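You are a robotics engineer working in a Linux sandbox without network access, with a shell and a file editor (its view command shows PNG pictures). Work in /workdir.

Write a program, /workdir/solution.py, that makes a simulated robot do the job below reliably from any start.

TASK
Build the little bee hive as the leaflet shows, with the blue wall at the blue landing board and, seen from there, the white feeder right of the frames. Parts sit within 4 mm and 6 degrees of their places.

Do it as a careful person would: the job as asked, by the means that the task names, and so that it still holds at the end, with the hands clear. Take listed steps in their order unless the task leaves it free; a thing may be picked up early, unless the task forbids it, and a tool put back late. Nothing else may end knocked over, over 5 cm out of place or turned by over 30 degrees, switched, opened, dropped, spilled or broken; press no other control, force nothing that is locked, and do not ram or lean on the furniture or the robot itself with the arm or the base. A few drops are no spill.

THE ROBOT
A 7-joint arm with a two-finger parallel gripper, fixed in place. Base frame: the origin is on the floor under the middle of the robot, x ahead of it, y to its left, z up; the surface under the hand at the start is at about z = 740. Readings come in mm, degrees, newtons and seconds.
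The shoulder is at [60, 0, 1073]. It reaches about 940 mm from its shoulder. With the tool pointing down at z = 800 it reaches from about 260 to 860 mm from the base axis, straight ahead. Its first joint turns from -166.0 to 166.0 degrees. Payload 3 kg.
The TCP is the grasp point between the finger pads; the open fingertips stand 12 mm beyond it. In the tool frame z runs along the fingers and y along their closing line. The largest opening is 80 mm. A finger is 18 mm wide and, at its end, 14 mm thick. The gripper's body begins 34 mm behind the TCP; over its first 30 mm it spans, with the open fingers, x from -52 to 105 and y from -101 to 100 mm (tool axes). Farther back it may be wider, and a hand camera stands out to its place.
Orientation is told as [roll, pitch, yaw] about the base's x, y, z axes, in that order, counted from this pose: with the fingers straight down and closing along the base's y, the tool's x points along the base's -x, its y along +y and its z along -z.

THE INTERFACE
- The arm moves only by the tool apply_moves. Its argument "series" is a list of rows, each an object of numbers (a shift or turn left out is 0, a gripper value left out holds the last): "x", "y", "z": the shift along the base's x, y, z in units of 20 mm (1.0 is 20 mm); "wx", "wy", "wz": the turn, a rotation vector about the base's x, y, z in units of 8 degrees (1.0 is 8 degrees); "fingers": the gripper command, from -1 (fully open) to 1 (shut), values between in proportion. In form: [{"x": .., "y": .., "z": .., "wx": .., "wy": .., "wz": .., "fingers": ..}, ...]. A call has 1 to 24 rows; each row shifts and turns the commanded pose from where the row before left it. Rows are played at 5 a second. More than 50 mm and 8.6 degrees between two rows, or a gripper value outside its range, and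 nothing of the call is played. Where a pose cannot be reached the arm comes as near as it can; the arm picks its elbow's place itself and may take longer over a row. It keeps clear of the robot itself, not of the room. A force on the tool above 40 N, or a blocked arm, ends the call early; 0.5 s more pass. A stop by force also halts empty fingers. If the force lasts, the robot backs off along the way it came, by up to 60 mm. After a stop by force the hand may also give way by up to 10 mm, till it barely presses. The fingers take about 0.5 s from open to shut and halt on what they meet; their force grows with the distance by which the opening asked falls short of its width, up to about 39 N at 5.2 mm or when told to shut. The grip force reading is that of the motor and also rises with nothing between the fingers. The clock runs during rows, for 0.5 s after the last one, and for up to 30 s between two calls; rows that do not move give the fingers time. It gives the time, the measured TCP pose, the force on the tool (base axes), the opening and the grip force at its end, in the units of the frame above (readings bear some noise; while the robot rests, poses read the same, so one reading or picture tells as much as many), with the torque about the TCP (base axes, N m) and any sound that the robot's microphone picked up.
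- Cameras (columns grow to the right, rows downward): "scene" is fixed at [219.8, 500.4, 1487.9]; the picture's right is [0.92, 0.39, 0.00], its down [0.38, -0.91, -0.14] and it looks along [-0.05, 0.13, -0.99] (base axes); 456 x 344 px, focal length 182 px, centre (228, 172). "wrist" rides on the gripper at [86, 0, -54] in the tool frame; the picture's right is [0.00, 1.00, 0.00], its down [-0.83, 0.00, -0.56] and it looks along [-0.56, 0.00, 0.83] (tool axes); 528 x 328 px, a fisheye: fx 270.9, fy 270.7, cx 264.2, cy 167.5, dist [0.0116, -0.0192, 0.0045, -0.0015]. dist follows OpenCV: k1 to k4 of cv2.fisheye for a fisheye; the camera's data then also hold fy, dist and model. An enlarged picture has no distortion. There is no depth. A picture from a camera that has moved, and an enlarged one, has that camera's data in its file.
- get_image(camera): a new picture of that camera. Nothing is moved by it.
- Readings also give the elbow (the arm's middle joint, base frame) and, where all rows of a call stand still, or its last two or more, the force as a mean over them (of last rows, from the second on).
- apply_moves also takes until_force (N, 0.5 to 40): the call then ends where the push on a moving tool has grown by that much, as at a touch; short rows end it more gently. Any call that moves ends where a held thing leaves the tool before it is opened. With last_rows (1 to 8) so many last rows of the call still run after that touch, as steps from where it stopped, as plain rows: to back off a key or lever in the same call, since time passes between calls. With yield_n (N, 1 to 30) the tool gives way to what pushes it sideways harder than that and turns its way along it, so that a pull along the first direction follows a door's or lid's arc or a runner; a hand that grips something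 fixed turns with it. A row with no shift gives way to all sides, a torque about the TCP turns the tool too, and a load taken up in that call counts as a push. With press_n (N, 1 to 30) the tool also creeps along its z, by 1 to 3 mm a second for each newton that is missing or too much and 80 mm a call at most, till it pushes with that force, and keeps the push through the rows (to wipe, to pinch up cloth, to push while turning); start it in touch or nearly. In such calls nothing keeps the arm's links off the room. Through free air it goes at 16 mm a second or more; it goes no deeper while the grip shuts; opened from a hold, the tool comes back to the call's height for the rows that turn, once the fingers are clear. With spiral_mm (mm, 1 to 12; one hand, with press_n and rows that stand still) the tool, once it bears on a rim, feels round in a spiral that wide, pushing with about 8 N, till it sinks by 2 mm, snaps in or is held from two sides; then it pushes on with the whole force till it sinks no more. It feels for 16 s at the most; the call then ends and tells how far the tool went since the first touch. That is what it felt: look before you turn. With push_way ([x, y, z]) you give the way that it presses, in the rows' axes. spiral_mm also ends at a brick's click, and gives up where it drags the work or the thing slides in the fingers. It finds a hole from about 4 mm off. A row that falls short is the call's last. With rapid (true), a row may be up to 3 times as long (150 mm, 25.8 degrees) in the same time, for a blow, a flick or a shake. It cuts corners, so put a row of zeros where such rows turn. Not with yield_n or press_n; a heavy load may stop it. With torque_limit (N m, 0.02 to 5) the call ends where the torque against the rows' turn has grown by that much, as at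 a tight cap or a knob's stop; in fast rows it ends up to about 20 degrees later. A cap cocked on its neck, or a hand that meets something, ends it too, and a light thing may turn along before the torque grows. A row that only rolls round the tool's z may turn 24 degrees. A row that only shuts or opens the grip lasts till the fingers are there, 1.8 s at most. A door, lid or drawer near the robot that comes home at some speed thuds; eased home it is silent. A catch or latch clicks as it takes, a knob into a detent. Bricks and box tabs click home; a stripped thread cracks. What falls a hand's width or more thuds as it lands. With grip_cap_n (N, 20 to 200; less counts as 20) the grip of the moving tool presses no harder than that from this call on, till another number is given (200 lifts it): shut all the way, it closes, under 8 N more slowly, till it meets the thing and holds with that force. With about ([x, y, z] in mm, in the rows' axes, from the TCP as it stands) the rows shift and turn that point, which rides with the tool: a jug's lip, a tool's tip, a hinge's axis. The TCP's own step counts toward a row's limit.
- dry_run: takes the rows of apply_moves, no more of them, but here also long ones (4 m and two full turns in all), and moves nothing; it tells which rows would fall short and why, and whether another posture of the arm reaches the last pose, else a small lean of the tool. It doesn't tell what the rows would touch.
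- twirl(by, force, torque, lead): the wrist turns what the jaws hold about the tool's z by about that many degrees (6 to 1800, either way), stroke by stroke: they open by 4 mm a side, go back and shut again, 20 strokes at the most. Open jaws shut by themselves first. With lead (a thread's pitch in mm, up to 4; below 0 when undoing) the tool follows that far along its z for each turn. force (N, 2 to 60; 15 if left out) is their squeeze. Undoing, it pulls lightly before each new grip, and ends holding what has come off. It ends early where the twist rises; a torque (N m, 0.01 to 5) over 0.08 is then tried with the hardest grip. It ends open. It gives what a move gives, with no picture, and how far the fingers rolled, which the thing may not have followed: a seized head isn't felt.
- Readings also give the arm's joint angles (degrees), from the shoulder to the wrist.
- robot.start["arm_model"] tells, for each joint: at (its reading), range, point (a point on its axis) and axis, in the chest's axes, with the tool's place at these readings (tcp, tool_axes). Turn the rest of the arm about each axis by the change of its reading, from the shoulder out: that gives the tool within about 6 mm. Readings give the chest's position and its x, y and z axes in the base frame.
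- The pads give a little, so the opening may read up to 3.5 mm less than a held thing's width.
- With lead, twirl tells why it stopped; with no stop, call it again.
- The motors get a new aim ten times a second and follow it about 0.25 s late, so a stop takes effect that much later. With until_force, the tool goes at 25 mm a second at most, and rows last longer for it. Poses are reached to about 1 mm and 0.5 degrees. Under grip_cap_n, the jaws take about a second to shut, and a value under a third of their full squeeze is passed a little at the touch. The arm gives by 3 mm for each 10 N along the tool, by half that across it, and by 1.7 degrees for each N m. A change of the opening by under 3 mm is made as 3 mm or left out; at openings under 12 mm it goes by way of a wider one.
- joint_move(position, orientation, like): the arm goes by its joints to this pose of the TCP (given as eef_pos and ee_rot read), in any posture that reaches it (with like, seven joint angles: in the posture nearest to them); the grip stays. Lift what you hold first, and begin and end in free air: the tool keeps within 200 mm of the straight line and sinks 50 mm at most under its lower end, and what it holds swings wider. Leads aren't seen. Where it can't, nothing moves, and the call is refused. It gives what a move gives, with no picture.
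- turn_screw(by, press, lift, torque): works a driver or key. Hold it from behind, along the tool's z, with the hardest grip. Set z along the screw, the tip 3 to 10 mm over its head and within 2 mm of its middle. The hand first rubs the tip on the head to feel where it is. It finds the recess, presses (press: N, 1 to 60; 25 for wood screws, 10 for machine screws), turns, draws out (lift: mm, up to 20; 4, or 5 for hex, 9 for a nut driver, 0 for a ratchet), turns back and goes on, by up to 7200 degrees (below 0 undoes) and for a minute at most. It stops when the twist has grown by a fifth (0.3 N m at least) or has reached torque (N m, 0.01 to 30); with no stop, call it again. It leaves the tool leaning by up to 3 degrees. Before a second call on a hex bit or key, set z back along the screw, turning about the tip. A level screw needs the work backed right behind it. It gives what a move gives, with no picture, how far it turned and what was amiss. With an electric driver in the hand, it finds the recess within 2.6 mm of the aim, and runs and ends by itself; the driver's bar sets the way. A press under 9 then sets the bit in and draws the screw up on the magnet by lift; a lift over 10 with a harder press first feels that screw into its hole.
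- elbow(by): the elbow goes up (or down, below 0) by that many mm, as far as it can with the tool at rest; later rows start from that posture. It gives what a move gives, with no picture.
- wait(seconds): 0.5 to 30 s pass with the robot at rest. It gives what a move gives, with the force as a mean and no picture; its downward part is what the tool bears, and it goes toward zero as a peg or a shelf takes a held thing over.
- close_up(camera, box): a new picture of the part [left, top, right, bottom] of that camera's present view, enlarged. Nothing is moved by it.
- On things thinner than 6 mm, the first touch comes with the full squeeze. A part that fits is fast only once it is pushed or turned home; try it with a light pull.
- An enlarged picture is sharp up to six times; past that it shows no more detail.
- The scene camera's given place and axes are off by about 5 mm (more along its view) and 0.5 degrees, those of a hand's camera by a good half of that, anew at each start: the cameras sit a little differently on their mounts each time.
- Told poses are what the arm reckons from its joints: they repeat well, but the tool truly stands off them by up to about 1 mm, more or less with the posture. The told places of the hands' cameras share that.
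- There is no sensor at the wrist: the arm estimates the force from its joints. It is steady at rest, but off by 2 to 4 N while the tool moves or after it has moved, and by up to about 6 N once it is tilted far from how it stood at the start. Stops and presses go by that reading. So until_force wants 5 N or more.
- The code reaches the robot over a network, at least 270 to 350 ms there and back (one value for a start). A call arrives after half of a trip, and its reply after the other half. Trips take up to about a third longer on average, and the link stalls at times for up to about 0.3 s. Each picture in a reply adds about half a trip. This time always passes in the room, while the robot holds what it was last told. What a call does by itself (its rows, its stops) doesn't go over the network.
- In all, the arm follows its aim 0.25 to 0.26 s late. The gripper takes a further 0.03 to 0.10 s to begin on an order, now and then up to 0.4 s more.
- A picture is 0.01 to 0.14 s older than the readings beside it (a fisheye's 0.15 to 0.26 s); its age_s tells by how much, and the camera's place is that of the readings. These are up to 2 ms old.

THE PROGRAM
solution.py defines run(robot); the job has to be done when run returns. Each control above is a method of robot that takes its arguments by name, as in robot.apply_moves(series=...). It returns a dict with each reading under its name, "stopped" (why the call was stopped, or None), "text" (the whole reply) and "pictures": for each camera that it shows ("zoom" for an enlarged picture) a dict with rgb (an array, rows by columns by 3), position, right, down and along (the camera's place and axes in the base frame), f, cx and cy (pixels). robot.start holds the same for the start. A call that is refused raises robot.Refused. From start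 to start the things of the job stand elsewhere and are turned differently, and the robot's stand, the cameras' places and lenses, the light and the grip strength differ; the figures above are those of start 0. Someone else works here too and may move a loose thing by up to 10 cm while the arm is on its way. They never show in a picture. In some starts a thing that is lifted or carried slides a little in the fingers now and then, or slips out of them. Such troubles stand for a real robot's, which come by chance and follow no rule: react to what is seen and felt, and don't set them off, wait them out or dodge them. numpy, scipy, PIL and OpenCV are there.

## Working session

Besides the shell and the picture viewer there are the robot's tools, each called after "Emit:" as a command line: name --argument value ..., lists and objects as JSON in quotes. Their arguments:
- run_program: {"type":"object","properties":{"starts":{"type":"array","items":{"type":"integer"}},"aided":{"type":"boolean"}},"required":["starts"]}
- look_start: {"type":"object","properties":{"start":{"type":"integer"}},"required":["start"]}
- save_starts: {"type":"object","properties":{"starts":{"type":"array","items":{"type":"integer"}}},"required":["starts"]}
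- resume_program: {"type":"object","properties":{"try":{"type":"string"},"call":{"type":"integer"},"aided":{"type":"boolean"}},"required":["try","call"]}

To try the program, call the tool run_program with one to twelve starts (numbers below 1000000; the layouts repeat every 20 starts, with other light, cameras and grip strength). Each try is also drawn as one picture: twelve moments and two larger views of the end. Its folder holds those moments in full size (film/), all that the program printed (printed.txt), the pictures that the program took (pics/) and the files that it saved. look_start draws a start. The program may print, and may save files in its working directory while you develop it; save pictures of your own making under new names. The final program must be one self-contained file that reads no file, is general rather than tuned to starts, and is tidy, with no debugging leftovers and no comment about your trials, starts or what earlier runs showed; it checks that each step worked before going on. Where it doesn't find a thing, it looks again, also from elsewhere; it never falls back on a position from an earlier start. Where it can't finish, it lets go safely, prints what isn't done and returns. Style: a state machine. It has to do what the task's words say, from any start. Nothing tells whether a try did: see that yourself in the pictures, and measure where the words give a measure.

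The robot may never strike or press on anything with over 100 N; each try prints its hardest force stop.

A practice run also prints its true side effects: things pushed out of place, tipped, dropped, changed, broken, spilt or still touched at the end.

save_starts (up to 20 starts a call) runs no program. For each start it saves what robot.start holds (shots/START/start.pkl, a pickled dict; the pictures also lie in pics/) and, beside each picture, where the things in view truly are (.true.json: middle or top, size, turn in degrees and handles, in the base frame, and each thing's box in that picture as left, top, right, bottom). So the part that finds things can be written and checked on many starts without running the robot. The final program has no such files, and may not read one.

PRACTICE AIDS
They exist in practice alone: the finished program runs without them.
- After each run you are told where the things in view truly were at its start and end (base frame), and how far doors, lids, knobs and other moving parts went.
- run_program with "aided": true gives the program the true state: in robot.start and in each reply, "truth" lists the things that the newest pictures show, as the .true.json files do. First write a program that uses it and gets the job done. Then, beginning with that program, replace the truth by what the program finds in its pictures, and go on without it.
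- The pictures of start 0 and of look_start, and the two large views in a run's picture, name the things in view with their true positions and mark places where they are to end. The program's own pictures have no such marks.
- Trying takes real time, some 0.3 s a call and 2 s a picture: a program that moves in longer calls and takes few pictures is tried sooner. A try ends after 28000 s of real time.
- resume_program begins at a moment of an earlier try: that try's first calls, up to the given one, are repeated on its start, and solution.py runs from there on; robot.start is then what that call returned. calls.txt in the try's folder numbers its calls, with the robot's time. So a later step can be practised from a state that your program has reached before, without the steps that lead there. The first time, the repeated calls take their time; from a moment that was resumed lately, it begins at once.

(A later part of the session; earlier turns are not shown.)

```bash
cd /workdir && cat src/g_plan.py src/h_bench.py
```

```text
# ---------------------------------------------------------------- the leaflet's steps, and ways to do them

# A grip is the hand's pose in the part's frame. A step's seats are poses on the floor board, and the part goes
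# in along `way` by `depth`. Handles are grips that only serve to slide a part over the table.
Grip = namedtuple("Grip", "cost hand width")
Step = namedtuple("Step", "kind grips seats depth way handles", defaults=[-UP, []])
Route = namedtuple("Route", "cost path joints")
Pick = namedtuple("Pick", "cost grip opening route")
Place = namedtuple("Place", "cost goal drop route")
Plan = namedtuple("Plan", "purpose pick place")
BUILD, SET_DOWN, SLIDE = "build", "set down", "slide"
STEEPEST = 66.0    # the most that the hand is leaned


def grips(shape, width, places, yaws, pitches):
    """Grips at (cost, x, y, z) places in which the hand's body is clear of the part, the best first."""
    every = [Grip(cost + abs(pitch) / 25, pose(x, y, z, yaw, pitch), width)
             for (cost, x, y, z), yaw, pitch in itertools.product(places, yaws, pitches)]
    return sorted((g for g in every if clearance([(HAND, g.hand)], [(shape, np.eye(4))], 5) > 3), key=lambda g: g.cost)


def both_ways(x, y, z, yaw):
    return [pose(x, y, z, yaw), pose(x, y, z, yaw + 180)]


def leaflet_steps():
    leans, halves, quarters = (0, 15, -15, 28, -28), (0, 180), (0, 90, 180, 270)

    def wall(kind, z, seats):
        places = [(abs(x) / 25 + up / 8, x, 0, z + up) for x in (0, -30, 30) for up in (0, 5)]
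        return Step(kind, grips(kind.shape, 9, places, halves, (0, 15, -15, 30, 40, 50)), seats, WALL_HEIGHT)

    def hanging(kind, width, x):
        places = [(0, 0, 0, -6), (1, 0, 0, 3), (1.5, 0, 0, 5)]
        return Step(kind, grips(kind.shape, width, places, halves, leans), both_ways(x, MIDDLE, RIM - 0.6, 90), 92)

    post = grips(POST, 26, [(0, 0, 0, 92)], quarters, leans)
    corners = [(-SIDE, BACK, 90), (SIDE, BACK, 0), (SIDE, FRONT, 270), (-SIDE, FRONT, 180)]
    block = [(0, 0, -16.5, 18)]
    ridge = [(abs(x) / 20, x, 0, 85.5) for x in (0, -15, 15)]
    askew = [Grip(0, pose(x, -3 * side, 89.5, roll=20 * side) @ pose(yaw=yaw, pitch=pitch), 25) for pitch, x, side, yaw
             in itertools.product((0, 12, -12, 24, -24), (-50, 50, -85, 85, -115, 115), (-1, 1), halves)]
    return [
        *(Step(POST_KIND, post, [pose(x, y, BOARD, yaw)], 18) for x, y, yaw in corners),
        wall(BACK_KIND, 86, both_ways(0, BACK, BOARD, 0)),
        *(wall(END_KIND, 94, both_ways(x, MIDDLE, BOARD, 90)) for x in (-SIDE, SIDE)),
        wall(BLUE_KIND, 86, both_ways(0, FRONT, BOARD, 0)),
        Step(BLOCK_KIND, grips(BLOCK, 56, block, [-90], (30, 38, 46)) + grips(BLOCK, 56, block, [90], [-39]),
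             [pose(0, FRONT - 4.5, BOARD)], 11, np.array([0.0, 1.0, 0.0]),
             grips(BLOCK, 56, [(0, 0, -4, 17)], (90, -90), leans) + grips(BLOCK, 12, [(1, 0, -6, 26)], halves, leans)),
        *(hanging(FRAME_KIND, 20, x) for x in NOTCHES[:4]),
        hanging(FEEDER_KIND, 26, NOTCHES[4]),
        Step(CROWN_KIND, grips(CROWN, 42, [(0, 0, 0, 21.5)], range(0, 360, 30), (0, -10, -20)),
             both_ways(0, MIDDLE, RIM, 0), 0),
        Step(PLUG_KIND, grips(PLUG, 32, [(0, 0, 0, 30)], range(0, 360, 15), leans),
             [pose(0, MIDDLE, RIM + CROWN_TOP - PLUG_STEM, yaw) for yaw in quarters], PLUG_STEM,
             handles=grips(PLUG, 32, [(0, 0, 0, 27)], range(0, 360, 15), (40, 52, -40))),
        Step(ROOF_KIND, grips(ROOF, 22, ridge, halves, leans), both_ways(0, MIDDLE, ROOF_SEAT, 0), 25, handles=askew),
    ]


def racks(found):
    """The racks, as (shape, pose), from the (kind, pose) of the parts that stand in them."""
    def racked(*kinds):
        return [T for kind, T in found if kind in kinds and abs(T[2, 3] - kind.rests[0][2, 3]) < 3 and tilt_of(T) < 5]

    out = []
    for poses, half_x, half_y in ((racked(POST_KIND), 21, 21), (racked(END_KIND, BACK_KIND, BLUE_KIND), 47, 26)):
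        if poses:
            corners = np.vstack([apply(T, slab(half_x, half_y, 0, 1)) for T in poses])[:, :2]
            corners = np.vstack([np.insert(corners, 2, z, axis=1) for z in (TABLE, TABLE + BOARD)])
            out.append((Shape([corners], step=8.0), np.eye(4)))
    hanging = racked(FRAME_KIND, FEEDER_KIND)
    if hanging:
        across = [apply(inv(hanging[0]), T[:3, 3])[1] for T in hanging]
        spares = range(1 + (len(hanging) < 5))
        boards = [end + side * (26.5 + 47 * spare) for end, side in ((min(across), -1), (max(across), 1))
                  for spare in spares]
        solids = [box(-68, 68, y - 5.5, y + 5.5, -101, -LUG) for y in boards]
        solids += [box(57 * side, 68 * side, min(boards), max(boards), -25, -LUG) for side in (-1, 1)]
        out.append((Shape(solids, step=5.0), hanging[0]))
    return out


class Planner:
    """Chooses grips and straight ways among the things on the table."""

    def __init__(self, kinematics, parts, fixtures, skyline):
        self.kinematics, self.parts, self.skyline = kinematics, parts, skyline
        self.things = [TABLE_TOP, *parts, *fixtures]

    def room(self, hand, gap, load=()):
        return clearance(outfit(hand, gap, load), self.things, 12.0)

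    def fits(self, hand, gap, margin):
        """Whether the fingers have this margin at a pose, and the hand's body a wider one."""
        return (clearance(fingers(hand, gap), self.things, 5.0) >= margin
                and clearance([(HAND, hand)], self.things, 10.0) >= 6)

    def opening(self, hand, width, spares=(18, 10, 6), margin=1.5):
        """The widest opening around a part of this width for which there is room, or None."""
        return next((width + spare for spare in spares if self.fits(hand, width + spare, margin)), None)

    def route(self, start, gap, load=()):
        """A way from the poses in start straight up, and on to where the hand and its load can travel."""
        hand = start[-1]
        rise = self.skyline - heights(outfit(hand, gap, load))[0]
        outward = (hand[:3, 3] - self.kinematics.shoulder) * [1, 1, 0]
        radius = np.linalg.norm(outward)
        top = shifted(hand, (np.clip(radius, 370, 660) / radius - 1) * outward + max(rise + 60, 90) * UP)
        for lift in (max(rise + 15, 60), 90, 45):
            clear = shifted(hand, lift * UP)
            cost, joints = self.kinematics.follow([*start, between(hand, clear, 0.33), between(hand, clear, 0.67),
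                                                   clear, between(clear, top, 0.5), top])
            if cost < 7 and all(self.room(between(clear, top, k), gap, load) >= 10 for k in np.linspace(0, 1, 6)):
                return Route(cost, [*start, clear, top], joints[-1])
        return None

    def pick(self, step, grip, T):
        """The way to take a part at pose T with this grip, or None."""
        hand = T @ grip.hand
        opening = tilt_of(hand) < STEEPEST and self.opening(hand, grip.width)
        route = opening and self.route([hand], opening, [(step.kind.shape, inv(grip.hand))])
        return Pick(grip.cost + route.cost + (grip.width + 18 - opening) / 8, grip, opening, route) if route else None

    def place(self, step, width, held, goals):
        """The easiest way to bring a held part to one of the goals, or None. It may be let go a little above it."""
        places = []
        for goal in goals:
            hand = goal @ inv(held)
            drops = range(22 if step.kind in (FRAME_KIND, FEEDER_KIND) and goal[2, 3] > TABLE + 95 else 1)
            drop = next((h for h in drops if tilt_of(hand) < STEEPEST and self.fits(shifted(hand, h * UP), width, 0.8)),
                        None)
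            if drop is not None:
                start = [shifted(hand, drop * UP)]
                if step.way[2] == 0:
                    start.append(shifted(hand, -50 * goal[:3, :3] @ step.way + 12 * UP))
                route = self.route(start, width, [(step.kind.shape, held)])
                if route:
                    places.append(Place(route.cost + drop / 4, goal, drop, route))
        return min(places, key=lambda place: place.cost, default=None)

    def plan(self, step, T, seats, banned=()):
        """The easiest way to take the part at pose T and bring it to one of the seats, or None."""
        best, least = None, np.inf
        for grip in step.grips:
            if least <= grip.cost + 0.15:
                break
            pick = not any(grip is g for g in banned) and self.pick(step, grip, T)
            place = pick and self.place(step, grip.width, inv(grip.hand), seats)
            if place and pick.cost + place.cost < least:
                best, least = Plan(BUILD, pick, place), pick.cost + place.cost
        return best

    def set_down(self, step, T, seats, goals, banned=()):
        """A plan to move the part at pose T to the first of the goals at which it is better off, or None."""
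        picks = [self.pick(step, grip, T) for grip in step.grips + step.handles if not any(grip is g for g in banned)]
        picks = sorted(filter(None, picks), key=lambda pick: pick.cost)
        for goal in goals if picks else ():
            if clearance([(step.kind.shape, goal)], self.parts, 3.0) < 3:
                continue
            for pick in [pick for pick in picks if tilt_of(goal @ pick.grip.hand) < STEEPEST][:8]:
                place = self.place(step._replace(way=-UP), pick.grip.width, inv(pick.grip.hand), [goal])
                if place:
                    if tilt_of(goal) < tilt_of(T) - 45 or self.plan(step, goal, seats):
                        return Plan(SET_DOWN, pick, place)
                    break
        return None

    def slide(self, step, T, seats, ground, banned=()):
        """A plan to slide the part at pose T over the ground to where it is easy to take, or None."""
        shape, easy = step.kind.shape, step._replace(grips=step.grips[:8])
        handles = [(grip, self.opening(T @ grip.hand, grip.width)) for grip in step.handles
                   if not any(grip is g for g in banned) and len(self.kinematics.solutions(T @ grip.hand))]
        shifts = np.vstack([[0, 0, 0], *(ring(radius, 0, 12) for radius in (45, 90, 135, 180))])
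        moves = [(x, y, turn) for x, y, _ in shifts for turn in (range(-150, 151, 30) if step.kind.period else [0])
                 if not (x or y) or ground.distance(T[None, :3, 3] + [x, y, 0])[0] < -shape.radius / 3]
        for move in sorted(moves, key=lambda m: np.hypot(*m[:2]) + abs(m[2]) * shape.radius / 50):
            way = [slid(T, k * np.array(move)) for k in np.linspace(0, 1, 8)]
            if (any(clearance([(shape, U)], self.things[1:], 10.0) < min(k + 1, 8) for k, U in enumerate(way[1:]))
                    or not any(self.fits(way[-1] @ g.hand, g.width + 22, 2.5) for g in easy.grips)):
                continue
            then = self.plan(easy, way[-1], seats)
            for grip, opening in handles if then and then.pick.route.cost < 2.5 else ():
                hands = [U @ grip.hand for U in way]
                if opening and all(self.fits(hand, opening, 1.5) for hand in hands):
                    there, away = self.route(hands[::-1], opening), self.route(hands, opening)
                    if there and away:
                        return Plan(SLIDE, Pick(there.cost, grip, opening, there._replace(path=there.path[-3:])),
                                    Place(away.cost, way[-1], 0, away))
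        return None


# ---------------------------------------------------------------- what is known of the table

class Part:
    """A part that is not built in yet. A fallen one is taken before others of its kind."""

    def __init__(self, kind, T, fallen=False):
        self.kind, self.T, self.fallen = kind, T, fallen
        self.banned = []


class Bench:
    """The floor board with what is built on it, the loose parts and their racks."""

    def __init__(self):
        self.floor = None
        self.built = [(FLOOR, np.eye(4))]
        self.hive = FLOOR
        self.loose, self.racks, self.homes = [], [], []
        self.ground = None

    def of(self, kind):
        return [part for part in self.loose if part.kind is kind]

    def others(self, but=None):
        return [(part.kind.shape, part.T) for part in self.loose if part is not but]

    def things(self, but=None):
        if self.floor is None:
            return []
        return [(shape, self.floor @ T) for shape, T in self.built] + self.others(but)

    def skyline(self, but=None):
        return max([TABLE + RIM] + [heights([thing])[1] for thing in self.things(but)])

    def planner(self, kinematics, but=None):
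        return Planner(kinematics, self.things(but), self.racks, self.skyline(but))

    def add(self, shape, T):
        self.built.append((shape, T))
        self.hive = merged(self.built)

    def take_stock(self):
        """Notes the racks, and the ground that is known to be table as things stand on it."""
        self.homes = [(part.kind, part.T) for part in self.loose]
        self.racks = racks(self.homes)
        corners = np.vstack([apply(T, shape.corners) for shape, T in self.things()])[:, :2]
        self.ground = Shape([np.vstack([np.insert(corners, 2, z, axis=1) for z in (0, 2 * TABLE)])], step=500)

    def sight_hive(self, views, span=0):
        """Fits the hive to pictures, searching within span if that is given. Returns the pose and its support."""
        hiding, starts = self.others(), [self.floor]
        if span:
            ticks = np.arange(-span, span + 1, 5.0)
            poses = [slid(self.floor, [0, 0, yaw]) for yaw in range(-45, 46, 3)]
            starts += sweep(views, self.hive, poses, lattice(ticks, ticks, [0]), 5.0, hiding, keep=5)
        fits = [slid(T, adjust(lambda x: [(view, self.hive, slid(T, x)) for view in views],
                               [3, 3, 1], (8, 5, 3, 2), hiding)[0]) for T in starts]
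        return max(((T, support(views, self.hive, T, hiding)) for T in fits), key=lambda fit: fit[1])

    def shows_hive(self, views):
        return sum(len(view.edges(self.hive, self.floor, self.others())[0]) for view in views) > 60

    def sight_part(self, views, kind, T, but=None):
        """Fits a part near pose T to pictures. Returns the pose and the belief in it."""
        things = self.things(but)
        fits = [refine(views, kind, T @ pose(yaw=turn), things, (9, 6, 4, 3, 2))
                for turn in ((0, 90, 180, 270) if kind is POST_KIND and but is None else (0,))]
        return max(((U, belief(views, kind, U, things)) for U in fits), key=lambda fit: fit[1])

    def seek(self, views, part, centre, span):
        """The likeliest pose of a lost part, as (belief, pose): as it was, standing elsewhere, or lying anyhow."""
        kind, things = part.kind, self.things(part)
        guesses = [part.T] + [T for _, T in locate(views, kind, centre, span, things, 2)]
        fits = [refine(views, kind, T, things, (6, 4, 3, 2), 3, 3) for T in guesses]
        rated = [(belief(views, kind, T, things), T) for T in fits]
        if max(rating for rating, _ in rated) < 0.62:
            rated.append(hunt(views, kind, centre, span, things))
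        return max(rated, key=lambda r: r[0])

    def review(self, views, but):
        """Fits the other loose parts anew, as far as the pictures show them."""
        for part in self.loose:
            T, rating = self.sight_part(views, part.kind, part.T, part)
            if part is not but and rating > 0.55:
                part.T = T

    def berths(self, part):
        """Poses at which a part may be set down."""
        kind = part.kind
        turns = (0, 90, 180, 270) if kind.period != 180 else (0, 180)
        return [home @ pose(yaw=turn) for other, home in self.homes if other is kind for turn in turns]
```

```bash
cd /workdir && cat src/c_vis.py
```

```text
# ---------------------------------------------------------------- pictures and edge fitting

SHADE_AND_HUE = np.array([[1 / 3, 1 / 3, 1 / 3], [1.2, -1.2, 0.0], [0.4, 0.4, -0.8]])


class View:
    """One enlarged picture with its camera. `mount` is the correction of the camera's told place."""

    def __init__(self, picture, mount=np.eye(4)):
        self.rgb = picture["rgb"]
        self.height, self.width = self.rgb.shape[:2]
        self.told = np.eye(4)
        axes = np.array([picture["right"], picture["down"], picture["along"]], float).T
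        self.told[:3, :3] = Rotation.from_matrix(axes).as_matrix()
        self.told[:3, 3] = picture["position"]
        self.f = float(picture["f"])
        self.c = np.array([picture["cx"], picture["cy"]], float) - PIXEL_CENTRE
        self.remount(mount)
        self.hand = None
        self.clear = np.ones((self.height, self.width), np.uint8)
        self.slopes, self.masks = {}, {}

    def remount(self, mount):
        self.T = self.told @ mount
        self.eye = self.T[:3, 3]

    def ride(self, hand, gap):
        """Notes the hand that carried the camera, and what it covers of the picture."""
        self.hand = hand
        self.clear[max(0, int(self.c[1] + 0.78 * self.f)):] = 0
        for shape, T in fingers(hand, gap):
            for solid in shape.solids:
                cv2.fillConvexPoly(self.clear, cv2.convexHull(self.project(apply(T, solid)).astype(np.int32)), 0)
        self.clear = cv2.erode(self.clear, None, iterations=int(self.f / 40))

    def in_hand(self):
        """The same picture, with its camera placed in the hand's frame."""
        view = copy.copy(self)
        view.T = inv(self.hand) @ self.T
        view.eye = view.T[:3, 3]
        return view

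    def project(self, points):
        p = (points - self.eye) @ self.T[:3, :3]
        return p[..., :2] / np.maximum(p[..., 2:], 1.0) * self.f + self.c

    def pick(self, layer, uv):
        """The layer's values at these pixels, 0 at the picture's border and beyond it."""
        inside = ((uv >= 3) & (uv <= np.array([self.width, self.height]) - 4)).all(-1)
        at = (uv * inside[..., None] + 0.5).astype(int)
        return (layer[at[..., 1], at[..., 0]] > 0) & inside

    def inside(self, uv):
        return self.pick(self.clear, uv)

    def coloured(self, colour, uv):
        if colour not in self.masks:
            hsv = cv2.cvtColor(cv2.GaussianBlur(self.rgb.astype(np.float32) / 255, (0, 0), 0.8), cv2.COLOR_RGB2HSV)
            hsv[..., 0] = (hsv[..., 0] + 30) % 360 - 30
            self.masks[colour] = cv2.inRange(hsv, colour[::2], colour[1::2]) & (self.clear * 255)
        return self.pick(self.masks[colour], uv)

    def scale(self, points):
        """Pixels per mm at these points."""
        return self.f / np.maximum((points - self.eye) @ self.T[:3, 2], 1.0)

    def unhidden(self, points, things=()):
        free = np.ones(len(points), bool)
        for shape, T in things:
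            back = inv(T)
            eye, local = apply(back, self.eye), apply(back, points)
            rays = unit(local - eye)
            near = free & (np.linalg.norm(np.cross(rays, shape.centre - eye), axis=1) < shape.radius)
            if near.any():
                free[near] = ~shape.hides(eye, local[near])
        return free

    def slope(self, blur):
        """The picture's structure tensor (xx, xy, yy), in which hue counts for more than shade."""
        if blur not in self.slopes:
            picture = self.rgb.astype(np.float32) + 25
            sharp, level = (cv2.GaussianBlur(picture, (0, 0), sigma) for sigma in (blur, 2 * blur + 2))
            gx, gy = (cv2.transform(cv2.Scharr(sharp, -1, dx, 1 - dx, scale=1 / 32) / level, SHADE_AND_HUE)
                      for dx in (1, 0))
            tensor = np.dstack([(gx * gx).sum(2), (gx * gy).sum(2), (gy * gy).sum(2)])
            self.slopes[blur] = tensor * (2 * np.pi * (blur ** 2 + 0.8))
        return self.slopes[blur]

    def contrast(self, uv, normals, blur):
        """The height of the step across edges with these normals, at pixels uv (edges x tries x 2)."""
        t = cv2.remap(self.slope(blur), uv.astype(np.float32), None, cv2.INTER_LINEAR)
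        nx, ny = normals[..., 0], normals[..., 1]
        across = t[..., 0] * nx * nx + 2 * t[..., 1] * nx * ny + t[..., 2] * ny * ny
        return np.sqrt(np.maximum(across - 1.5 * (t[..., 0] + t[..., 2] - across), 0))

    def edges(self, shape, T, things=(), most=500):
        """The shape's edge points that show clearly at pose T: indices, pixels and normals."""
        points = apply(T, shape.points)
        to_eye = unit(apply(inv(T), self.eye) - shape.points)
        f1, f2 = np.sum(shape.n1 * to_eye, axis=1), np.sum(shape.n2 * to_eye, axis=1)
        uv = self.project(points)
        side_on = np.abs(np.sum(shape.tangents * to_eye, axis=1)) < 0.97
        i = np.flatnonzero((np.maximum(f1, f2) > 0.02) & (shape.sharp | (f1 * f2 < 0)) & side_on & self.inside(uv))
        i = i[::len(i) // (2 * most) + 1]
        i = i[self.unhidden(points[i], [(shape, T), *things])]
        i = i[::len(i) // most + 1]
        along = unit(self.project(points[i] + 0.1 * shape.tangents[i] @ T[:3, :3].T) - uv[i])
        return i, uv[i], along[:, ::-1] * [1, -1]

    def profile(self, uv, normals, steps):
        """The contrast across edges, at so many pixels along their normals."""
        along = normals[:, None, ::-1] * [1, -1]
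        tries = uv[:, None] + steps[..., None] * normals[:, None]
        return np.mean([self.contrast(tries + k * along, normals[:, None], 0.8) for k in (-1.5, 0, 1.5)], axis=0)

    def confirm(self, shape, T, things=()):
        """The number of the shape's edge points in view, and how many of them show, in all directions, 0 to 1."""
        i, uv, normals = self.edges(shape, T, things, most=300)
        if len(i) < 8:
            return 0, 1.0
        slack = np.clip(0.7 * self.scale(apply(T, shape.points[i])), 1.2, 5)
        profile = self.profile(uv, normals, np.outer(slack, np.arange(-7, 8) / 3))
        left, mid, right = profile[:, 3:10], profile[:, 4:11], profile[:, 5:12]
        found = np.max(mid * ((mid > left) & (mid >= right)), axis=1) > np.maximum(0.07, profile.max(1) / 4)
        shares = np.linalg.solve(normals.T @ normals + 2 * np.eye(2), normals[found].T @ normals[found])
        return len(i), found.mean() ** 0.85 * max(np.linalg.eigvals(shares).real.min(), 0) ** 0.15

    def snap(self, uv, normals, reach):
        """For each edge point, the way along its normal to the likeliest edge, and that edge's contrast."""
        steps = np.arange(-reach - 1, reach + 1.01, 0.5)
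        profile = self.profile(uv, normals, steps)
        left, mid, right = profile[:, :-2], profile[:, 1:-1], profile[:, 2:]
        worth = np.where((mid > left) & (mid >= right), np.sqrt(mid), 0) * np.exp(-1.5 * (steps[1:-1] / reach) ** 2)
        best = np.arange(len(uv)), worth.argmax(1)
        around = np.clip(best[1][:, None] + np.arange(-1, 4), 0, len(steps) - 1)
        height = np.take_along_axis(profile, around, 1)
        height = np.maximum(height - height[:, [0, -1]].max(1, keepdims=True), 0) + 1e-9
        way = np.sum(height * steps[around], axis=1) / height.sum(1)
        return way, np.where(worth[best] > 0, mid[best], 0)


def adjust(layout, spread, reaches=(6, 4, 3, 2, 2), things=(), start=None):
    """Fits unknowns to picture edges. layout(x) lists (view, shape, pose); spread is each unknown's prior.

    Returns the unknowns, the share of the edge points that were found, and the unknowns' standard errors.
    """
    spread = np.asarray(spread, float)
    x = np.zeros(len(spread)) if start is None else np.array(start, float)
    share, errors = 0.0, spread
    for reach in reaches:
        seen, ways, contrasts = [], [], []
        for view, shape, T in layout(x):
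            i, uv, normals = view.edges(shape, T, things)
            seen.append((i, uv, normals))
            if len(i):
                way, contrast = view.snap(uv, normals, reach)
                ways.append(way)
                contrasts.append(contrast)
        if sum(map(len, ways)) < 8:
            return x, 0.0, spread
        way, contrast = np.concatenate(ways), np.concatenate(contrasts)

        def moved(y):
            return np.concatenate([np.sum((view.project(apply(T, shape.points[i])) - uv) * normals, axis=1)
                                   for (view, shape, T), (i, uv, normals) in zip(layout(y), seen)])

        J = np.stack([moved(x + 0.01 * e) / 0.01 for e in np.eye(len(x))], axis=1)
        trust = np.clip((contrast - 0.04) / 0.2, 0, 1)
        step = np.zeros(len(x))
        for tolerance in (reach / 2, reach / 3, reach / 4, reach / 4):
            weight = trust / (1 + ((way - J @ step) / tolerance) ** 2) ** 2
            normal = J.T @ (J * weight[:, None]) + np.diag(spread ** -2.0)
            step = np.linalg.solve(normal, J.T @ (weight * way) - x / spread ** 2)
        x = x + step
        share = np.mean((np.abs(way - J @ step) < 1.2) & (contrast > 0.07))
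        errors = np.sqrt(np.diag(np.linalg.inv(normal)))
    layout(x)
    return x, share, errors


def sweep(views, shape, poses, shifts, step, things=(), keep=1):
    """Tries the shape at each of the poses under each of the shifts, which lie step apart. Returns the best."""
    found = []
    for T in poses:
        score = np.zeros(len(shifts))
        for view in views:
            i, _, normals = view.edges(shape, T, things, most=160)
            if len(i) >= 8:
                points = apply(T, shape.points[i])
                blur = float(np.clip(round(0.5 * step * np.median(view.scale(points))), 1, 6))
                uv = view.project(points[:, None] + shifts)
                score += np.sqrt(np.minimum(view.contrast(uv, normals[:, None], blur), 0.4)).mean(0)
        found += [(score[k], shifted(T, shifts[k])) for k in np.argsort(-score)[:30]]
    best = []
    for _, T in sorted(found, key=lambda f: -f[0]):
        if len(best) < keep and all(separation(shape, T, U) > 3 * step for U in best):
            best.append(T)
    return best


def support(views, shape, T, things=()):
    """How well the pictures together show the shape's edges at pose T, 0 to 1."""
    counts, shares = np.array([view.confirm(shape, T, things) for view in views]).T
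    weights = np.minimum(counts, 100)
    return np.prod((shares + 0.01) ** (weights / max(weights.sum(), 1))) * weights.sum() / (weights.sum() + 5)


def separation(shape, A, B):
    """How far the shape's corners move from pose A to pose B, at the most."""
    return np.linalg.norm(apply(A, shape.corners) - apply(B, shape.corners), axis=1).max()
```

```bash
cd /workdir && cat src/f_find.py; cat devtail.py mk.sh nt.sh rs.py ed.py sv.py x_drop.py
```

```text
# ---------------------------------------------------------------- finding the parts

# Ranges of hue, saturation and brightness.
CEDAR = (10, 38, 0.28, 0.9, 0.25, 1.0)
BLUE = (198, 250, 0.14, 1.0, 0.15, 1.0)
DARK = (0, 38, 0.2, 0.9, 0.05, 0.66)
PINE = (30, 68, 0.06, 0.58, 0.5, 1.0)
COMB = (24, 52, 0.5, 1.0, 0.12, 1.0)
WHITE = (-30, 330, 0.0, 0.27, 0.55, 1.0)
YELLOW = (39, 66, 0.33, 1.0, 0.4, 1.0)
RED = (-18, 14, 0.27, 1.0, 0.25, 1.0)
GREEN = (78, 140, 0.22, 1.0, 0.15, 1.0)


class Kind:
    """A kind of thing: its shape, its period about z, the heights it stands at and the step of a search for it.

    Spots are points that show their colour from above when it stands, those of its body do so however it lies.
    """

    def __init__(self, name, shape, period, levels, step, spots, body=None):
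        self.name, self.shape, self.period, self.step = name, shape, period, step
        self.spots, self.body = spots, body or spots
        self.rests = [pose(z=TABLE + level) for level in levels]

    def outline(self, T):
        """The indices of the edge points that border on upward faces at pose T: lengthwise ones, and the others."""
        shape, up = self.shape, T[2, :3]
        i = np.flatnonzero(shape.sharp & (np.maximum(shape.n1 @ up, shape.n2 @ up) > 0.45))
        i = i[~shape.hides(5000 * up, shape.points[i])]
        along = np.abs(shape.tangents[i])
        lengthwise = along[:, along.sum(0).argmax()] > 0.7
        return i[lengthwise], i[~lengthwise]

    def colours(self, view, T, shifts):
        """For pose T under each of the shifts, how many spots are in view and how many show their colour."""
        seen, right = np.zeros((2, len(shifts)))
        for colour, points in self.spots:
            uv = view.project(apply(T, points)[:, None] + shifts)
            seen += view.inside(uv).mean(0) / len(self.spots)
            right += view.coloured(colour, uv).mean(0) / len(self.spots)
        return seen, right


TEETH = lattice((-18, -86, -54, 18, 54, 86), [0], [103])
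LONG_WALL = lattice((0, -84, 84, -42, 42), [0], (52, 20, 84))
FLOOR_KIND = Kind("floor board", FLOOR, 360, [0], 7.0,
                  [(CEDAR, lattice((108, -108, -55, 0, 55), (0, -35, 45, 60), [BOARD])),
                   (BLUE, lattice((0, -35, 35, -66, 66), [-86], [BOARD]))])
POST_KIND = Kind("post", POST, 360, [BOARD], 1.6, [(DARK, lattice((2, 9), (2, 9), [104]))],
                 [(DARK, np.vstack([[2, 2, 52], lattice((-6, 6), (-6, 6), (97, 8, 70, 35))]))])
END_KIND = Kind("end wall", END_WALL, 180, [6], 2.5, [(CEDAR, lattice((0, -28, 28, -55, 55), [0], [104]))],
                [(CEDAR, lattice((0, -50, 50), [0], (52, 10, 95)))])
BACK_KIND = Kind("notched wall", BACK_WALL, 180, [6], 2.5, [(CEDAR, TEETH)], [(CEDAR, LONG_WALL)])
BLUE_KIND = Kind("blue wall", BLUE_WALL, 180, [6], 2.5, [(BLUE, TEETH)], [(BLUE, LONG_WALL)])
BLOCK_KIND = Kind("entrance block", BLOCK, 360, [0], 2.0, [(YELLOW, lattice((0, -23, 23), [-6], [22]))],
                  [(YELLOW, np.vstack([lattice((0, -22, 22), [-6], (13, 19)), lattice((-15, 15), (-6, 5), [5])]))])
FRAME_KIND = Kind("frame", FRAME, 180, [101.4], 3.0, [(PINE, lattice((0, -35, 35, -70, 70), (-4, 4), [0]))],
                  [(PINE, lattice((0, -35, 35, -68, 68), [0], [-5])), (COMB, lattice((0, -32, 32), [0], (-30, -66)))])
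FEEDER_KIND = Kind("feeder", FEEDER, 180, [101.4, 87.5], 3.0, [(WHITE, lattice((-62, -71, 62, 71), (-4, 4), [0]))],
                   [(WHITE, np.vstack([lattice((-62, -69, 62, 69), [0], [-5]), lattice((-42, 0, 42), [0], (-45, -75))]))])
CROWN_KIND = Kind("crown board", CROWN, 180, [0], 6.0,
                  [(PINE, lattice((102, -102, -50, 50), (25, -25, -68, 68), [6.7]))])
PLUG_KIND = Kind("plug", PLUG, 0, [0], 2.0, [(RED, np.vstack([[0, 0, PLUG_TOP], ring(10, PLUG_TOP, 6)]))],
                 [(RED, np.vstack([[0, 0, 24], ring(10, 24, 6)]))])
ROOF_KIND = Kind("roof", ROOF, 180, [0], 7.0, [(GREEN, lattice((0, -60, 60, -118, 118), (-88, 88), [39])),
                                               (GREEN, lattice((0, -60, 60, -118, 118), [0], [RIDGE]))])
KIT = {ROOF_KIND: 1, CROWN_KIND: 1, BLUE_KIND: 1, BACK_KIND: 1, END_KIND: 2, FEEDER_KIND: 1, FRAME_KIND: 4,
       POST_KIND: 4, BLOCK_KIND: 1, PLUG_KIND: 1}


def candidates(view, kind, rest, centre, span, keep):
    """Poses of a thing resting within span of the centre, as its colours and its outline suggest them."""
    colour, points = kind.spots[0]
    anchor = apply(rest, points[0])
    ticks = np.arange(-span, span + kind.step, kind.step)
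    places = lattice(centre[0] + ticks, centre[1] + ticks, [0])
    uv = view.project(places + anchor[2] * UP)
    scale = view.f / (view.eye[2] - anchor[2])
    blur = float(np.clip(round(kind.step * scale * 0.5), 1, 6))
    border = np.ones((int(24 * scale),) * 2, np.uint8)
    edged = cv2.dilate((view.slope(1.0)[..., ::2].sum(2) > 0.015).astype(np.uint8), border)
    places = places[view.coloured(colour, uv) & view.pick(edged, uv)]
    rest = shifted(rest, -anchor * [1, 1, 0])
    i = np.concatenate([part[np.linspace(0, len(part) - 1, n).astype(int)]
                        for part, n in zip(kind.outline(rest), (45, 25))])
    reach = np.linalg.norm(apply(rest, kind.shape.corners)[:, :2], axis=1).max()
    count = int(np.radians(kind.period) * reach / kind.step / 2.2 / 4 + 1) * 4
    found = []
    for yaw in np.arange(count if kind.period else 1) * kind.period / count:
        T = pose(yaw=yaw) @ rest
        seen, right = kind.colours(view, T, places)
        shifts = places[(seen > 0.5) & (right > 0.84 * seen)][:30000]
        for chosen, most in ((i[::7], 400), (i, 12 * keep)):
            if len(shifts):
                edge = apply(T, kind.shape.points[chosen]) + shifts[:, None]
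                uv = view.project(edge)
                along = unit(view.project(edge + kind.shape.tangents[chosen] @ T[:3, :3].T) - uv)
                contrast = view.contrast(uv, along[..., ::-1] * [1, -1], blur)
                visible = view.inside(uv)
                score = np.sum(np.sqrt(np.minimum(contrast, 0.3)) * visible, 1) / (visible.sum(1) + len(chosen) / 10)
                order = np.argsort(-score)[:most]
                shifts, score = shifts[order], score[order]
        found += [(score[k], shifted(T, shift)) for k, shift in enumerate(shifts)]
    best = []
    for _, T in sorted(found, key=lambda f: -f[0])[:400 * keep]:
        if len(best) < keep and not any(alike(kind, T, U, 3 * kind.step + 4) for U in best):
            best.append(T)
    return best


def alike(kind, A, B, within):
    """Whether two poses of a kind are the same but for its symmetry."""
    D = inv(A) @ B
    turn = wrap(yaw_of(D), kind.period) if kind.period else 0.0
    return (np.linalg.norm(apply(D, kind.shape.centre) - kind.shape.centre) < within and tilt_of(D) < 30
            and np.radians(abs(turn)) * kind.shape.radius < 2 * within)


def slid(T, x):
    """Pose T, shifted over the table by x[0], x[1] and turned about its own origin by x[2]."""
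    return pose(*(T[:3, 3] + [x[0], x[1], 0]), x[2]) @ pose(*-T[:3, 3]) @ T


def nudged(shape, T, x):
    """Pose T, shifted by x[:3] and turned by x[3:] about the shape's middle, in base axes."""
    centre = apply(T, shape.centre)
    return pose(*(centre + x[:3]), *x[3:]) @ pose(*-centre) @ T


def refine(views, kind, T, things=(), reaches=(6, 4, 3, 2), lift=0.01, tilt=0.01):
    """Pose T fitted to the pictures. It slides over the table, and may rise and tilt by about so much."""
    spread = [5, 5, lift, 5 if kind.period else tilt, tilt, tilt]
    x = adjust(lambda x: [(view, kind.shape, nudged(kind.shape, T, x)) for view in views], spread, reaches, things)[0]
    return nudged(kind.shape, T, x)


def belief(views, kind, T, things=()):
    """How well the pictures confirm a thing at pose T by its edges and its colours, 0 to 1."""
    def colours(groups):
        seen, right = np.zeros((2, len(groups)))
        for view, (k, (colour, points)) in itertools.product(views, enumerate(groups)):
            points = apply(T, points)
            uv = view.project(points[view.unhidden(points, things)])
            seen[k] += view.inside(uv).sum()
            right[k] += view.coloured(colour, uv).sum()
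        return np.mean((right + 0.5) / (seen + 1))

    return support(views, kind.shape, T, things) * max(colours(kind.spots), colours(kind.body))


def overlaps(shape, T, things):
    core = apply(T, [solid.mean(0) for solid in shape.solids])
    return (clearance([(shape, T)], things, 1.0) < -2.5
            or any(other.gap_to(apply(inv(U), core), 1.0) < -1 for other, U in things))


def locate(views, kind, centre, span, things=(), count=1):
    """Up to count things of a kind within span of the centre, as (belief, pose), the likeliest first."""
    tried, rated = [], []
    for view, rest in itertools.product(views, kind.rests):
        for T in candidates(view, kind, rest, centre, span, count + 2):
            if not any(alike(kind, T, U, 2 * kind.step) for U in tried) and not overlaps(kind.shape, T, things):
                U = refine(views, kind, refine([view], kind, T, things, (6, 3)), things, (4, 3, 2))
                tried += [T, U]
                rated.append((belief(views, kind, U, things), U))
    found = []
    for rating, T in sorted(rated, key=lambda r: -r[0]):
        if len(found) < count and not overlaps(kind.shape, T, [*things, *((kind.shape, U) for _, U in found)]):
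            found.append((rating, T))
    return found


def calibrate(views, floor):
    """The true place of the hand's camera on its mount and the floor board's pose, from several sides."""
    def mount(x):
        return pose(*x[3:9])

    def layout(x):
        for view in views:
            view.remount(mount(x))
        return [(view, FLOOR, slid(floor, x)) for view in views]

    x, share, _ = adjust(layout, [8, 8, 2, 4, 4, 5, 0.5, 0.5, 0.5], (14, 10, 7, 5, 3, 2, 2))
    return mount(x), slid(floor, x), share


def fit_in_hand(views, shape, held, down):
    """A held thing's pose in the hand's frame, and the share of its edges that were found.

    It may have slid from the pose `held`, mostly along down, and swung between the pads.
    """
    views = [view.in_hand() for view in views]

    def fit(T):
        x, share, _ = adjust(lambda x: [(view, shape, pose(*x) @ T) for view in views],
                             [4, 0.7, 4, 0.3, 3, 0.3], (6, 4, 3, 2, 2))
        return pose(*x) @ T, share

    near, share = fit(held)
    down = unit(down * [1, 0, 1])
    shifts = lattice(np.arange(-4, 25.0), np.arange(-7, 8.0), [0])[:, :2] @ [down, np.cross(down, [0, 1, 0])]
    poses = [pose(pitch=pitch) @ near for pitch in np.arange(-14, 15) * min(60 / shape.radius, 2)]
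    far, best = max(map(fit, sweep(views, shape, poses, shifts, 1.0, keep=5)), key=lambda f: f[1], default=(near, 0))
    return (far, best) if best > share + 0.12 else (near, share)


# ---------------------------------------------------------------- finding a part however it lies

class Cloud:
    """For each cell of a box over the table, how likely the pictures make it that a colour is there."""
    CELL = 5.0

    def __init__(self, views, colour, centre, span, things):
        self.corner = np.r_[centre[:2] - span, TABLE - self.CELL / 2]
        self.size = (np.array([2 * span, 2 * span, 260]) / self.CELL).astype(int)
        places = self.corner + self.CELL * np.indices(self.size).reshape(3, -1).T
        shown = np.array([view.coloured(colour, view.project(places)) for view in views])
        cells = np.flatnonzero((shown.sum(0) >= 2) & (places[:, 2] > TABLE))
        for shape, T in things:
            cells = cells[shape.distance(apply(inv(T), places[cells])) > 0]
        points = places[cells]
        seen = np.array([view.inside(view.project(points)) & view.unhidden(points, things) for view in views])
        votes = np.sum(seen & shown[:, cells], axis=0)
        self.likely = np.zeros(len(places))
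        self.likely[cells] = ((votes + 0.5) / (seen.sum(0) + 1)) ** 2
        self.places = places[self.likely > 0.55]

    def at(self, points):
        cell = np.clip(((points - self.corner) / self.CELL + 0.5).astype(int), 0, self.size - 1)
        return self.likely[np.ravel_multi_index(np.moveaxis(cell, -1, 0), self.size)]


def edge_scores(views, shape, i, R, t, blur):
    """The mean contrast along the shape's edge points i, for each of many poses (R, t)."""
    total, count = np.zeros((2, len(R)))
    points, tangents = (np.einsum("nij,mj->nmi", R, v[i]) for v in (shape.points, shape.tangents))
    points += t[:, None]
    for view in views:
        eye = np.einsum("nji,nj->ni", R, view.eye - t)
        facing = [eye @ n[i].T > np.sum(n[i] * shape.points[i], axis=1) for n in (shape.n1, shape.n2)]
        uv = view.project(points)
        along = unit(view.project(points + tangents) - uv)
        contrast = view.contrast(uv, along[..., ::-1] * [1, -1], round(blur * view.scale(t.mean(0)) + 0.5))
        visible = (facing[0] | facing[1]) & view.inside(uv)
        total += np.sum(np.sqrt(np.minimum(contrast, 0.3)) * visible, axis=1)
        count += visible.sum(1)
    return total / (count + len(i) / 4)


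def hunt(views, kind, centre, span, things):
    """The likeliest pose of a thing that lies anyhow within span of the centre, as (belief, pose).

    Random poses are sifted by colour, then climb by their edges, and the best are fitted.
    """
    shape, random = kind.shape, np.random.default_rng(0)
    clouds = [(Cloud(views, colour, centre, span, things), points) for colour, points in kind.body]
    anchors, anchor = clouds[0][0].places, kind.body[0][1][0]
    if not len(anchors):
        return 0.0, None

    def colours(R, t):
        return np.mean([cloud.at(np.einsum("nij,mj->nmi", R, points) + t[:, None]).mean(1)
                        for cloud, points in clouds], axis=0)

    def scores(R, t, blur):
        sunk = np.maximum(TABLE - 3 - (R[:, 2] @ shape.corners.T).min(1) - t[:, 2], 0)
        return edge_scores(views, shape, edge, R, t, blur) * np.sqrt(colours(R, t)) * np.exp(-sunk / 20)

    def best(values, count, R, t):
        order = np.argsort(-values)[:count]
        return R[order], t[order]

    sharp = np.flatnonzero(shape.sharp)
    edge = random.choice(sharp[shape.outermost(shape.points[sharp])], 48, replace=False)
    square = Rotation.create_group("O").as_matrix()
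    found = []
    for batch in range(24):
        R = (spin(UP, random.uniform(0, 90, 60000)) @ random.choice(square, 60000) if batch % 3 == 0
             else Rotation.random(60000, random).as_matrix())
        t = random.choice(anchors, len(R)) - R @ anchor
        R, t = best(colours(R, t), 2500, R, t)
        found.append(best(scores(R, t, 4.0), 14, R, t))
    R, t = map(np.concatenate, zip(*found))
    for size in (5.0, 4.0, 3.0, 3.0, 2.0, 2.0, 1.3, 1.0):
        jitter = random.normal(0, size, (len(R), 40, 6)) * random.random((len(R), 40, 1))
        jitter[:, 0] = 0
        turns = Rotation.from_rotvec(jitter[..., 3:].reshape(-1, 3) * 1.5 / shape.radius).as_matrix()
        middles = (t + R @ shape.centre)[:, None] + jitter[..., :3]
        R = turns @ np.repeat(R, 40, axis=0)
        t = middles.reshape(-1, 3) - R @ shape.centre
        values = scores(R, t, 0.7 * size).reshape(-1, 40)
        chosen = values.argmax(1) + 40 * np.arange(len(values))
        R, t = best(values.max(1), int(0.85 * len(values)), R[chosen], t[chosen])

    def fit(T):
        T = refine(views, kind, T, things, (6, 4, 3, 2), 5, 5)
        return belief(views, kind, T, things) * (not overlaps(shape, T, things)), T

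    poses = []
    for T in (np.vstack([np.c_[r, p], [0, 0, 0, 1]]) for r, p in zip(R, t)):
        if len(poses) < 10 and all(separation(shape, T, U) > 12 for U in poses):
            poses.append(T)
    fits = sorted(map(fit, poses), key=lambda f: -f[0])
    return max(fits + [fit(T @ flip) for _, T in fits[:2] for flip in flips(kind)], key=lambda f: f[0])


def flips(kind):
    """The turns of a kind that leave its bulk about where it is."""
    points = np.vstack([points for _, points in kind.body])
    middle, extent = (points.min(0) + points.max(0)) / 2, np.ptp(kind.shape.corners, axis=0)
    turns = [R for R in Rotation.create_group("O").as_matrix() if np.abs(np.abs(R @ extent) - extent).max() < 15]
    return [np.vstack([np.c_[R, middle - R @ middle], [0, 0, 0, 1]]) for R in turns]


# ---- development wrapper
import pickle, time, traceback, os
NOTES, SHOTS, SNAPS = [], [], []
RESUME = None
def _fmt(w):
    if isinstance(w, (str, bool, np.bool_)) or w is None: return str(w)
    try: return np.array2string(np.round(np.array(w, float), 2), separator=',', suppress_small=True, max_line_width=300).replace(' ', '')
    except Exception: return str(w)
def _dump():
    open('notes.txt', 'w').write('\n'.join(NOTES) + '\n'); pickle.dump(SHOTS, open('shots.pkl', 'wb')); pickle.dump(SNAPS, open('snaps.pkl', 'wb'))
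def note(*what):
    B = BUILDER
    NOTES.append(f"{B.arm.reading['t']:.0f} " + ' '.join(_fmt(w) for w in what))
    if what[:2] == ('STATE', 'choose'):
        SNAPS.append(dict(t=B.arm.reading['t'], start=START, left=len(B.todo), floor=B.bench.floor, mount=B.arm.mount, opening=B.arm.opening,
                          loose=[(p.kind.name, p.T) for p in B.bench.loose], built=[T for _, T in B.bench.built],
                          homes=[(k.name, T) for k, T in B.bench.homes], ground=B.bench.ground.solids))
_shoot = Arm.shoot
def _shoot2(self, points=None):
    v = _shoot(self, points); B = BUILDER
    SHOTS.append(dict(jpg=cv2.imencode('.png', v.rgb)[1], told=v.told, f=v.f, c=v.c, hand=v.hand, gap=self.gap, mount=self.mount, note=len(NOTES),
                      name=[n for n in NOTES if 'STATE' in n][-1].split()[-1], left=len(B.todo), floor=B.bench.floor, held=B.held, kind=B.part and B.part.kind.name,
                      part=None if B.part is None else B.part.T, loose=[(p.kind.name, p.T) for p in B.bench.loose], built=[T for _, T in B.bench.built]))
    NOTES.append(f'   shot {len(SHOTS)-1}')
    return v
Arm.shoot = _shoot2
_print = print
def print(*a):
    note('PRINT', *a); _print(*a)
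def run(robot):
    global BUILDER, START
    t = time.process_time(); now = robot.start
    if RESUME:
        import base64, zlib
        s = pickle.loads(zlib.decompress(base64.b64decode(RESUME)))
        class Proxy:
            start = s['start']
            def __getattr__(self, n): return getattr(robot, n)
        B = BUILDER = Builder(Proxy()); START = s['start']
        if 'eef_pos' not in now: now = robot.wait(seconds=0.5)
        B.arm.reading, B.arm.mount, B.arm.opening, B.bench.floor = now, s['mount'], s['opening'], s['floor']
        for T in s['built'][1:]: B.bench.add(B.todo.pop(0).kind.shape, T)
        kinds = {k.name: k for k in KIT}
        B.bench.loose = [Part(kinds[n], T) for n, T in s['loose']]
        B.bench.homes = [(kinds[n], T) for n, T in s.get('homes', s['loose'])]; B.bench.racks = racks(B.bench.homes); B.bench.ground = Shape(s['ground'], step=500)
        B.find_floor = B.choose
        if 'experiment' in globals(): B.run = lambda: experiment(B)
    else:
        START = {k: v for k, v in now.items() if k != 'pictures'}; START['pictures'] = {'wrist': dict(now['pictures']['wrist'])}
        START['pictures']['wrist']['rgb'] = np.zeros_like(now['pictures']['wrist']['rgb'])
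        BUILDER = Builder(robot)
    try: BUILDER.run()
    except Exception: _print(traceback.format_exc()[-1500:])
    _print(f"t={BUILDER.arm.reading['t']:.0f} cpu={time.process_time()-t:.0f} shots={len(SHOTS)}")
    _dump()
#!/bin/bash
cd /workdir; cat src/*.py devtail.py > solution.py; python -c "import solution" && wc -l solution.py
#!/bin/bash
# nt.sh run n  -> last n notes
grep -v "STATE\|hint" /workdir/runs/$1*/notes.txt | tr '\n' '~' | sed 's/~   shot \([0-9]*\)/ #\1/g' | tr '~' '\n' | tail -${2:-20} | head -${3:-1000} | cut -c1-150
# rs.py RUN left [nth] -> builds solution.py for a resume from the snapshot with so many steps left; prints the call number
import sys,glob,pickle,base64,zlib,re,subprocess
d=sorted(glob.glob(f'/workdir/runs/{sys.argv[1]}*'))[0]
S=[s for s in pickle.load(open(d+'/snaps.pkl','rb')) if s['left']==int(sys.argv[2])]; s=S[int(sys.argv[3]) if len(sys.argv)>3 else 0]
subprocess.run(['./mk.sh'])
src=open('solution.py').read().replace('RESUME = None','RESUME = '+repr(base64.b64encode(zlib.compress(pickle.dumps(s))).decode()))
open('solution.py','w').write(src)
print(d,s['t'])
L=open(d+'/calls.txt').read().splitlines()
for l in L:
    m=re.findall(r'[\d.]+',l)
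    if len(m)>1 and abs(float(m[1])-s['t'])<6: print(l[:100])
def sub(p,a,b,cnt=1):
    p='/workdir/src/'+p; s=open(p).read(); assert a in s,(p,a[:60]); open(p,'w').write(s.replace(a,b,cnt))
def cut(p,a,b,new):
    p='/workdir/src/'+p; s=open(p).read(); i=s.index(a); j=s.index(b,i) if b else len(s); open(p,'w').write(s[:i]+new+s[j:])
from tools import *
KINDS={k.name:k for k in KIT}; STEPS=leaflet_steps()
def rundir(n): return sorted(glob.glob(f'/workdir/runs/{n}*'))[0]
def load(n): return pickle.load(open(rundir(n)+'/shots.pkl','rb'))
def mkview(s):
    T=s['told']; v=View(dict(rgb=cv2.imdecode(s['jpg'],1),right=T[:3,0],down=T[:3,1],along=T[:3,2],position=T[:3,3],f=s['f'],cx=s['c'][0]+PIXEL_CENTRE,cy=s['c'][1]+PIXEL_CENTRE),s['mount']); v.ride(s['hand'],s['gap']); return v
def kind_of(s): return KINDS[s['kind']] if s.get('kind') else STEPS[len(STEPS)-s['left']].kind
def hive_of(s): return [(sh,s['floor']@T) for sh,T in zip([FLOOR]+[t.kind.shape for t in STEPS],s['built'])]
def show(s,i='',over=True,k=1):
    v=mkview(s); items=[]
    if over and s['floor'] is not None:
        items=hive_of(s)
        if s['held'] is not None: items.append((kind_of(s).shape,v.hand@s['held']))
        elif s['part'] is not None: items.append((kind_of(s).shape,s['part']))
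    im=draw(v,items,items,k); cv2.putText(im,f"{i} {s['name']} {kind_of(s).name}",(4,14),0,0.5,(0,255,255),1); return im
if __name__=='__main__':
    S=load(sys.argv[1]); idx=eval(sys.argv[2]); cols=int(sys.argv[3]); sc=float(sys.argv[4]); over=len(sys.argv)<6
    mont([show(S[i],i,over) for i in idx if i<len(S)],'pics/m.png',cols,sc)


def experiment(B):
    rng = np.random.default_rng(SEED); steps = list(B.todo); arm = B.arm
    note("STATE", "x")
    for kind in [POST_KIND, WALLS[rng.integers(3)], (FRAME_KIND, FRAME_KIND, FEEDER_KIND)[rng.integers(3)], BLOCK_KIND, PLUG_KIND]:
        if not B.bench.of(kind): continue
        step = next(s for s in steps if s.kind is kind); B.todo = steps[steps.index(step) if False else [s is step for s in steps].index(True):]
        parts = B.bench.of(kind); B.part = part = parts[rng.integers(len(parts))]; B.plan = B.direct_plan(part)
        if not B.plan: continue
        note("STATE", "approach")
        if B.approach() != B.grasp or B.grasp() != B.lift: continue
        hand, clear, top = B.plan.pick.route.path; k = rng.uniform(0.05, 0.9)
        arm.follow([shifted(arm.hand, 20 * UP)], 7.0); arm.follow([clear], 25.0)
        rows = [dict(r) for r in arm.rows(clear, top, 12.0, 7.0)]; rows[int(k * len(rows))]["fingers"] = 1 - (B.plan.pick.grip.width + 5) / 40
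        arm.play(rows); arm.robot.wait(seconds=1.5); B.held = None
        part.T = between(clear, top, k) @ inv(B.plan.pick.grip.hand)
        note("STATE", "search"); arm.open_to(80)
        last = np.r_[apply(part.T, part.kind.shape.centre)[:2], TABLE + 60]
        views = B.pictures(last, 4, 170); t = time.process_time()
        rating, T = B.bench.seek(views, part, last, 210)
        print(kind.name, round(k, 2), _fmt(rating), *([] if T is None else [_fmt(apply(T, kind.shape.centre)), _fmt(tilt_of(T))]), round(time.process_time() - t))
        if rating > 0.45: part.T = T
        else: B.bench.loose.remove(part)
        SHOTS[-1]['found'] = T; B.part = None
```

```bash
cd /workdir && ls runs | tail -8; ./nt.sh 014_start21 30; echo ------; tail -30 runs/014_start21*/calls.txt | cut -c1-260
```

```text
012_start0
012_start12
012_start6
013_start0
014_start21
014_start23
014_start25
014_start32
880 slide None 3.5 [0.7,0.1,-2.1] [-0.07,0.27,0.07]
881 seat False -0.1 [1.1,-0.2,-2.3] [-0.04,0.15,0.12] #99
888 hive 0. 0.74 [0.05,0.3] -0.02
888 verify True 0.85 [-0.32,0.31,-0.07] 0.12
888 plan crown board build 0. 0. [0.,0.,21.5] 0. 0. #100
894 there 0.89 [0.39,0.22,0.] -0.09 #101
896 there 0.74 [0.2,0.25,0.] -0.04
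907 gap False 41.7 [1.09,0.41] [1.5,-0.9,1.1] #102
915 held 0.88 [0.22,0.02,-0.75] 0.62 #103
918 held 0.9 [0.18,0.08,-0.73] 0.67
922 entry [0.,0.] False 20.5 [1.1,-0.7,-3.5] [0.02,0.17,0.13]
924 slide None 3.4 [1.4,-1.,-4.4] [0.26,0.05,0.28]
926 seat True 1. [1.8,-1.2,-3.7] [0.37,0.4,0.13] #104
932 verify False 0.87 [-0.22,-0.04,-0.07] -0.07 #105 #106 #107 #108
950 seek 0.85 [430.42,-302.24,869.07] 91.78 0.07
950 hive 0. 0.73 [0.77,-0.01] 0.06
950 plan plug build 3.39 0. [0.,0.,30.] 0. 0. #109
962 there 0.85 [0.37,0.56,-0.] 0. #110
965 there 0.82 [-0.42,0.12,-0.] 0.
975 gap False 30.6 [0.58,0.2] [4.5,-1.,-1.8]
981 PRINT plug: the arm found no way there
981 PRINT plug: the arm found no way there
981 PRINT plug: the arm found no way there
981 PRINT plug: the arm found no way there
981 PRINT plug: the arm found no way there
981 PRINT plug: the arm found no way there
981 PRINT plug: the arm found no way there
981 PRINT plug: the arm found no way there
981 PRINT plug: the arm found no way there
996 PRINT Not done: plug, roof
------
523 931.1 s apply_moves
524 932.4 s apply_moves
525 932.8 s close_up
526 934.1 s apply_moves
527 938.3 s joint_move
528 938.7 s close_up
529 941.6 s joint_move
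530 942.0 s close_up
531 946.6 s joint_move
532 947.0 s close_up
533 950.0 s joint_move
534 950.3 s close_up
535 959.7 s joint_move
536 960.0 s dry_run
537 961.6 s apply_moves
538 962.0 s close_up
539 964.7 s apply_moves
540 965.1 s close_up
541 966.6 s apply_moves
542 969.3 s apply_moves
543 970.5 s apply_moves
544 971.8 s apply_moves
545 973.0 s apply_moves
546 974.7 s apply_moves
547 976.4 s apply_moves
548 980.6 s apply_moves
549 989.5 s apply_moves
550 992.2 s apply_moves
551 993.5 s apply_moves
552 996.3 s apply_moves
```

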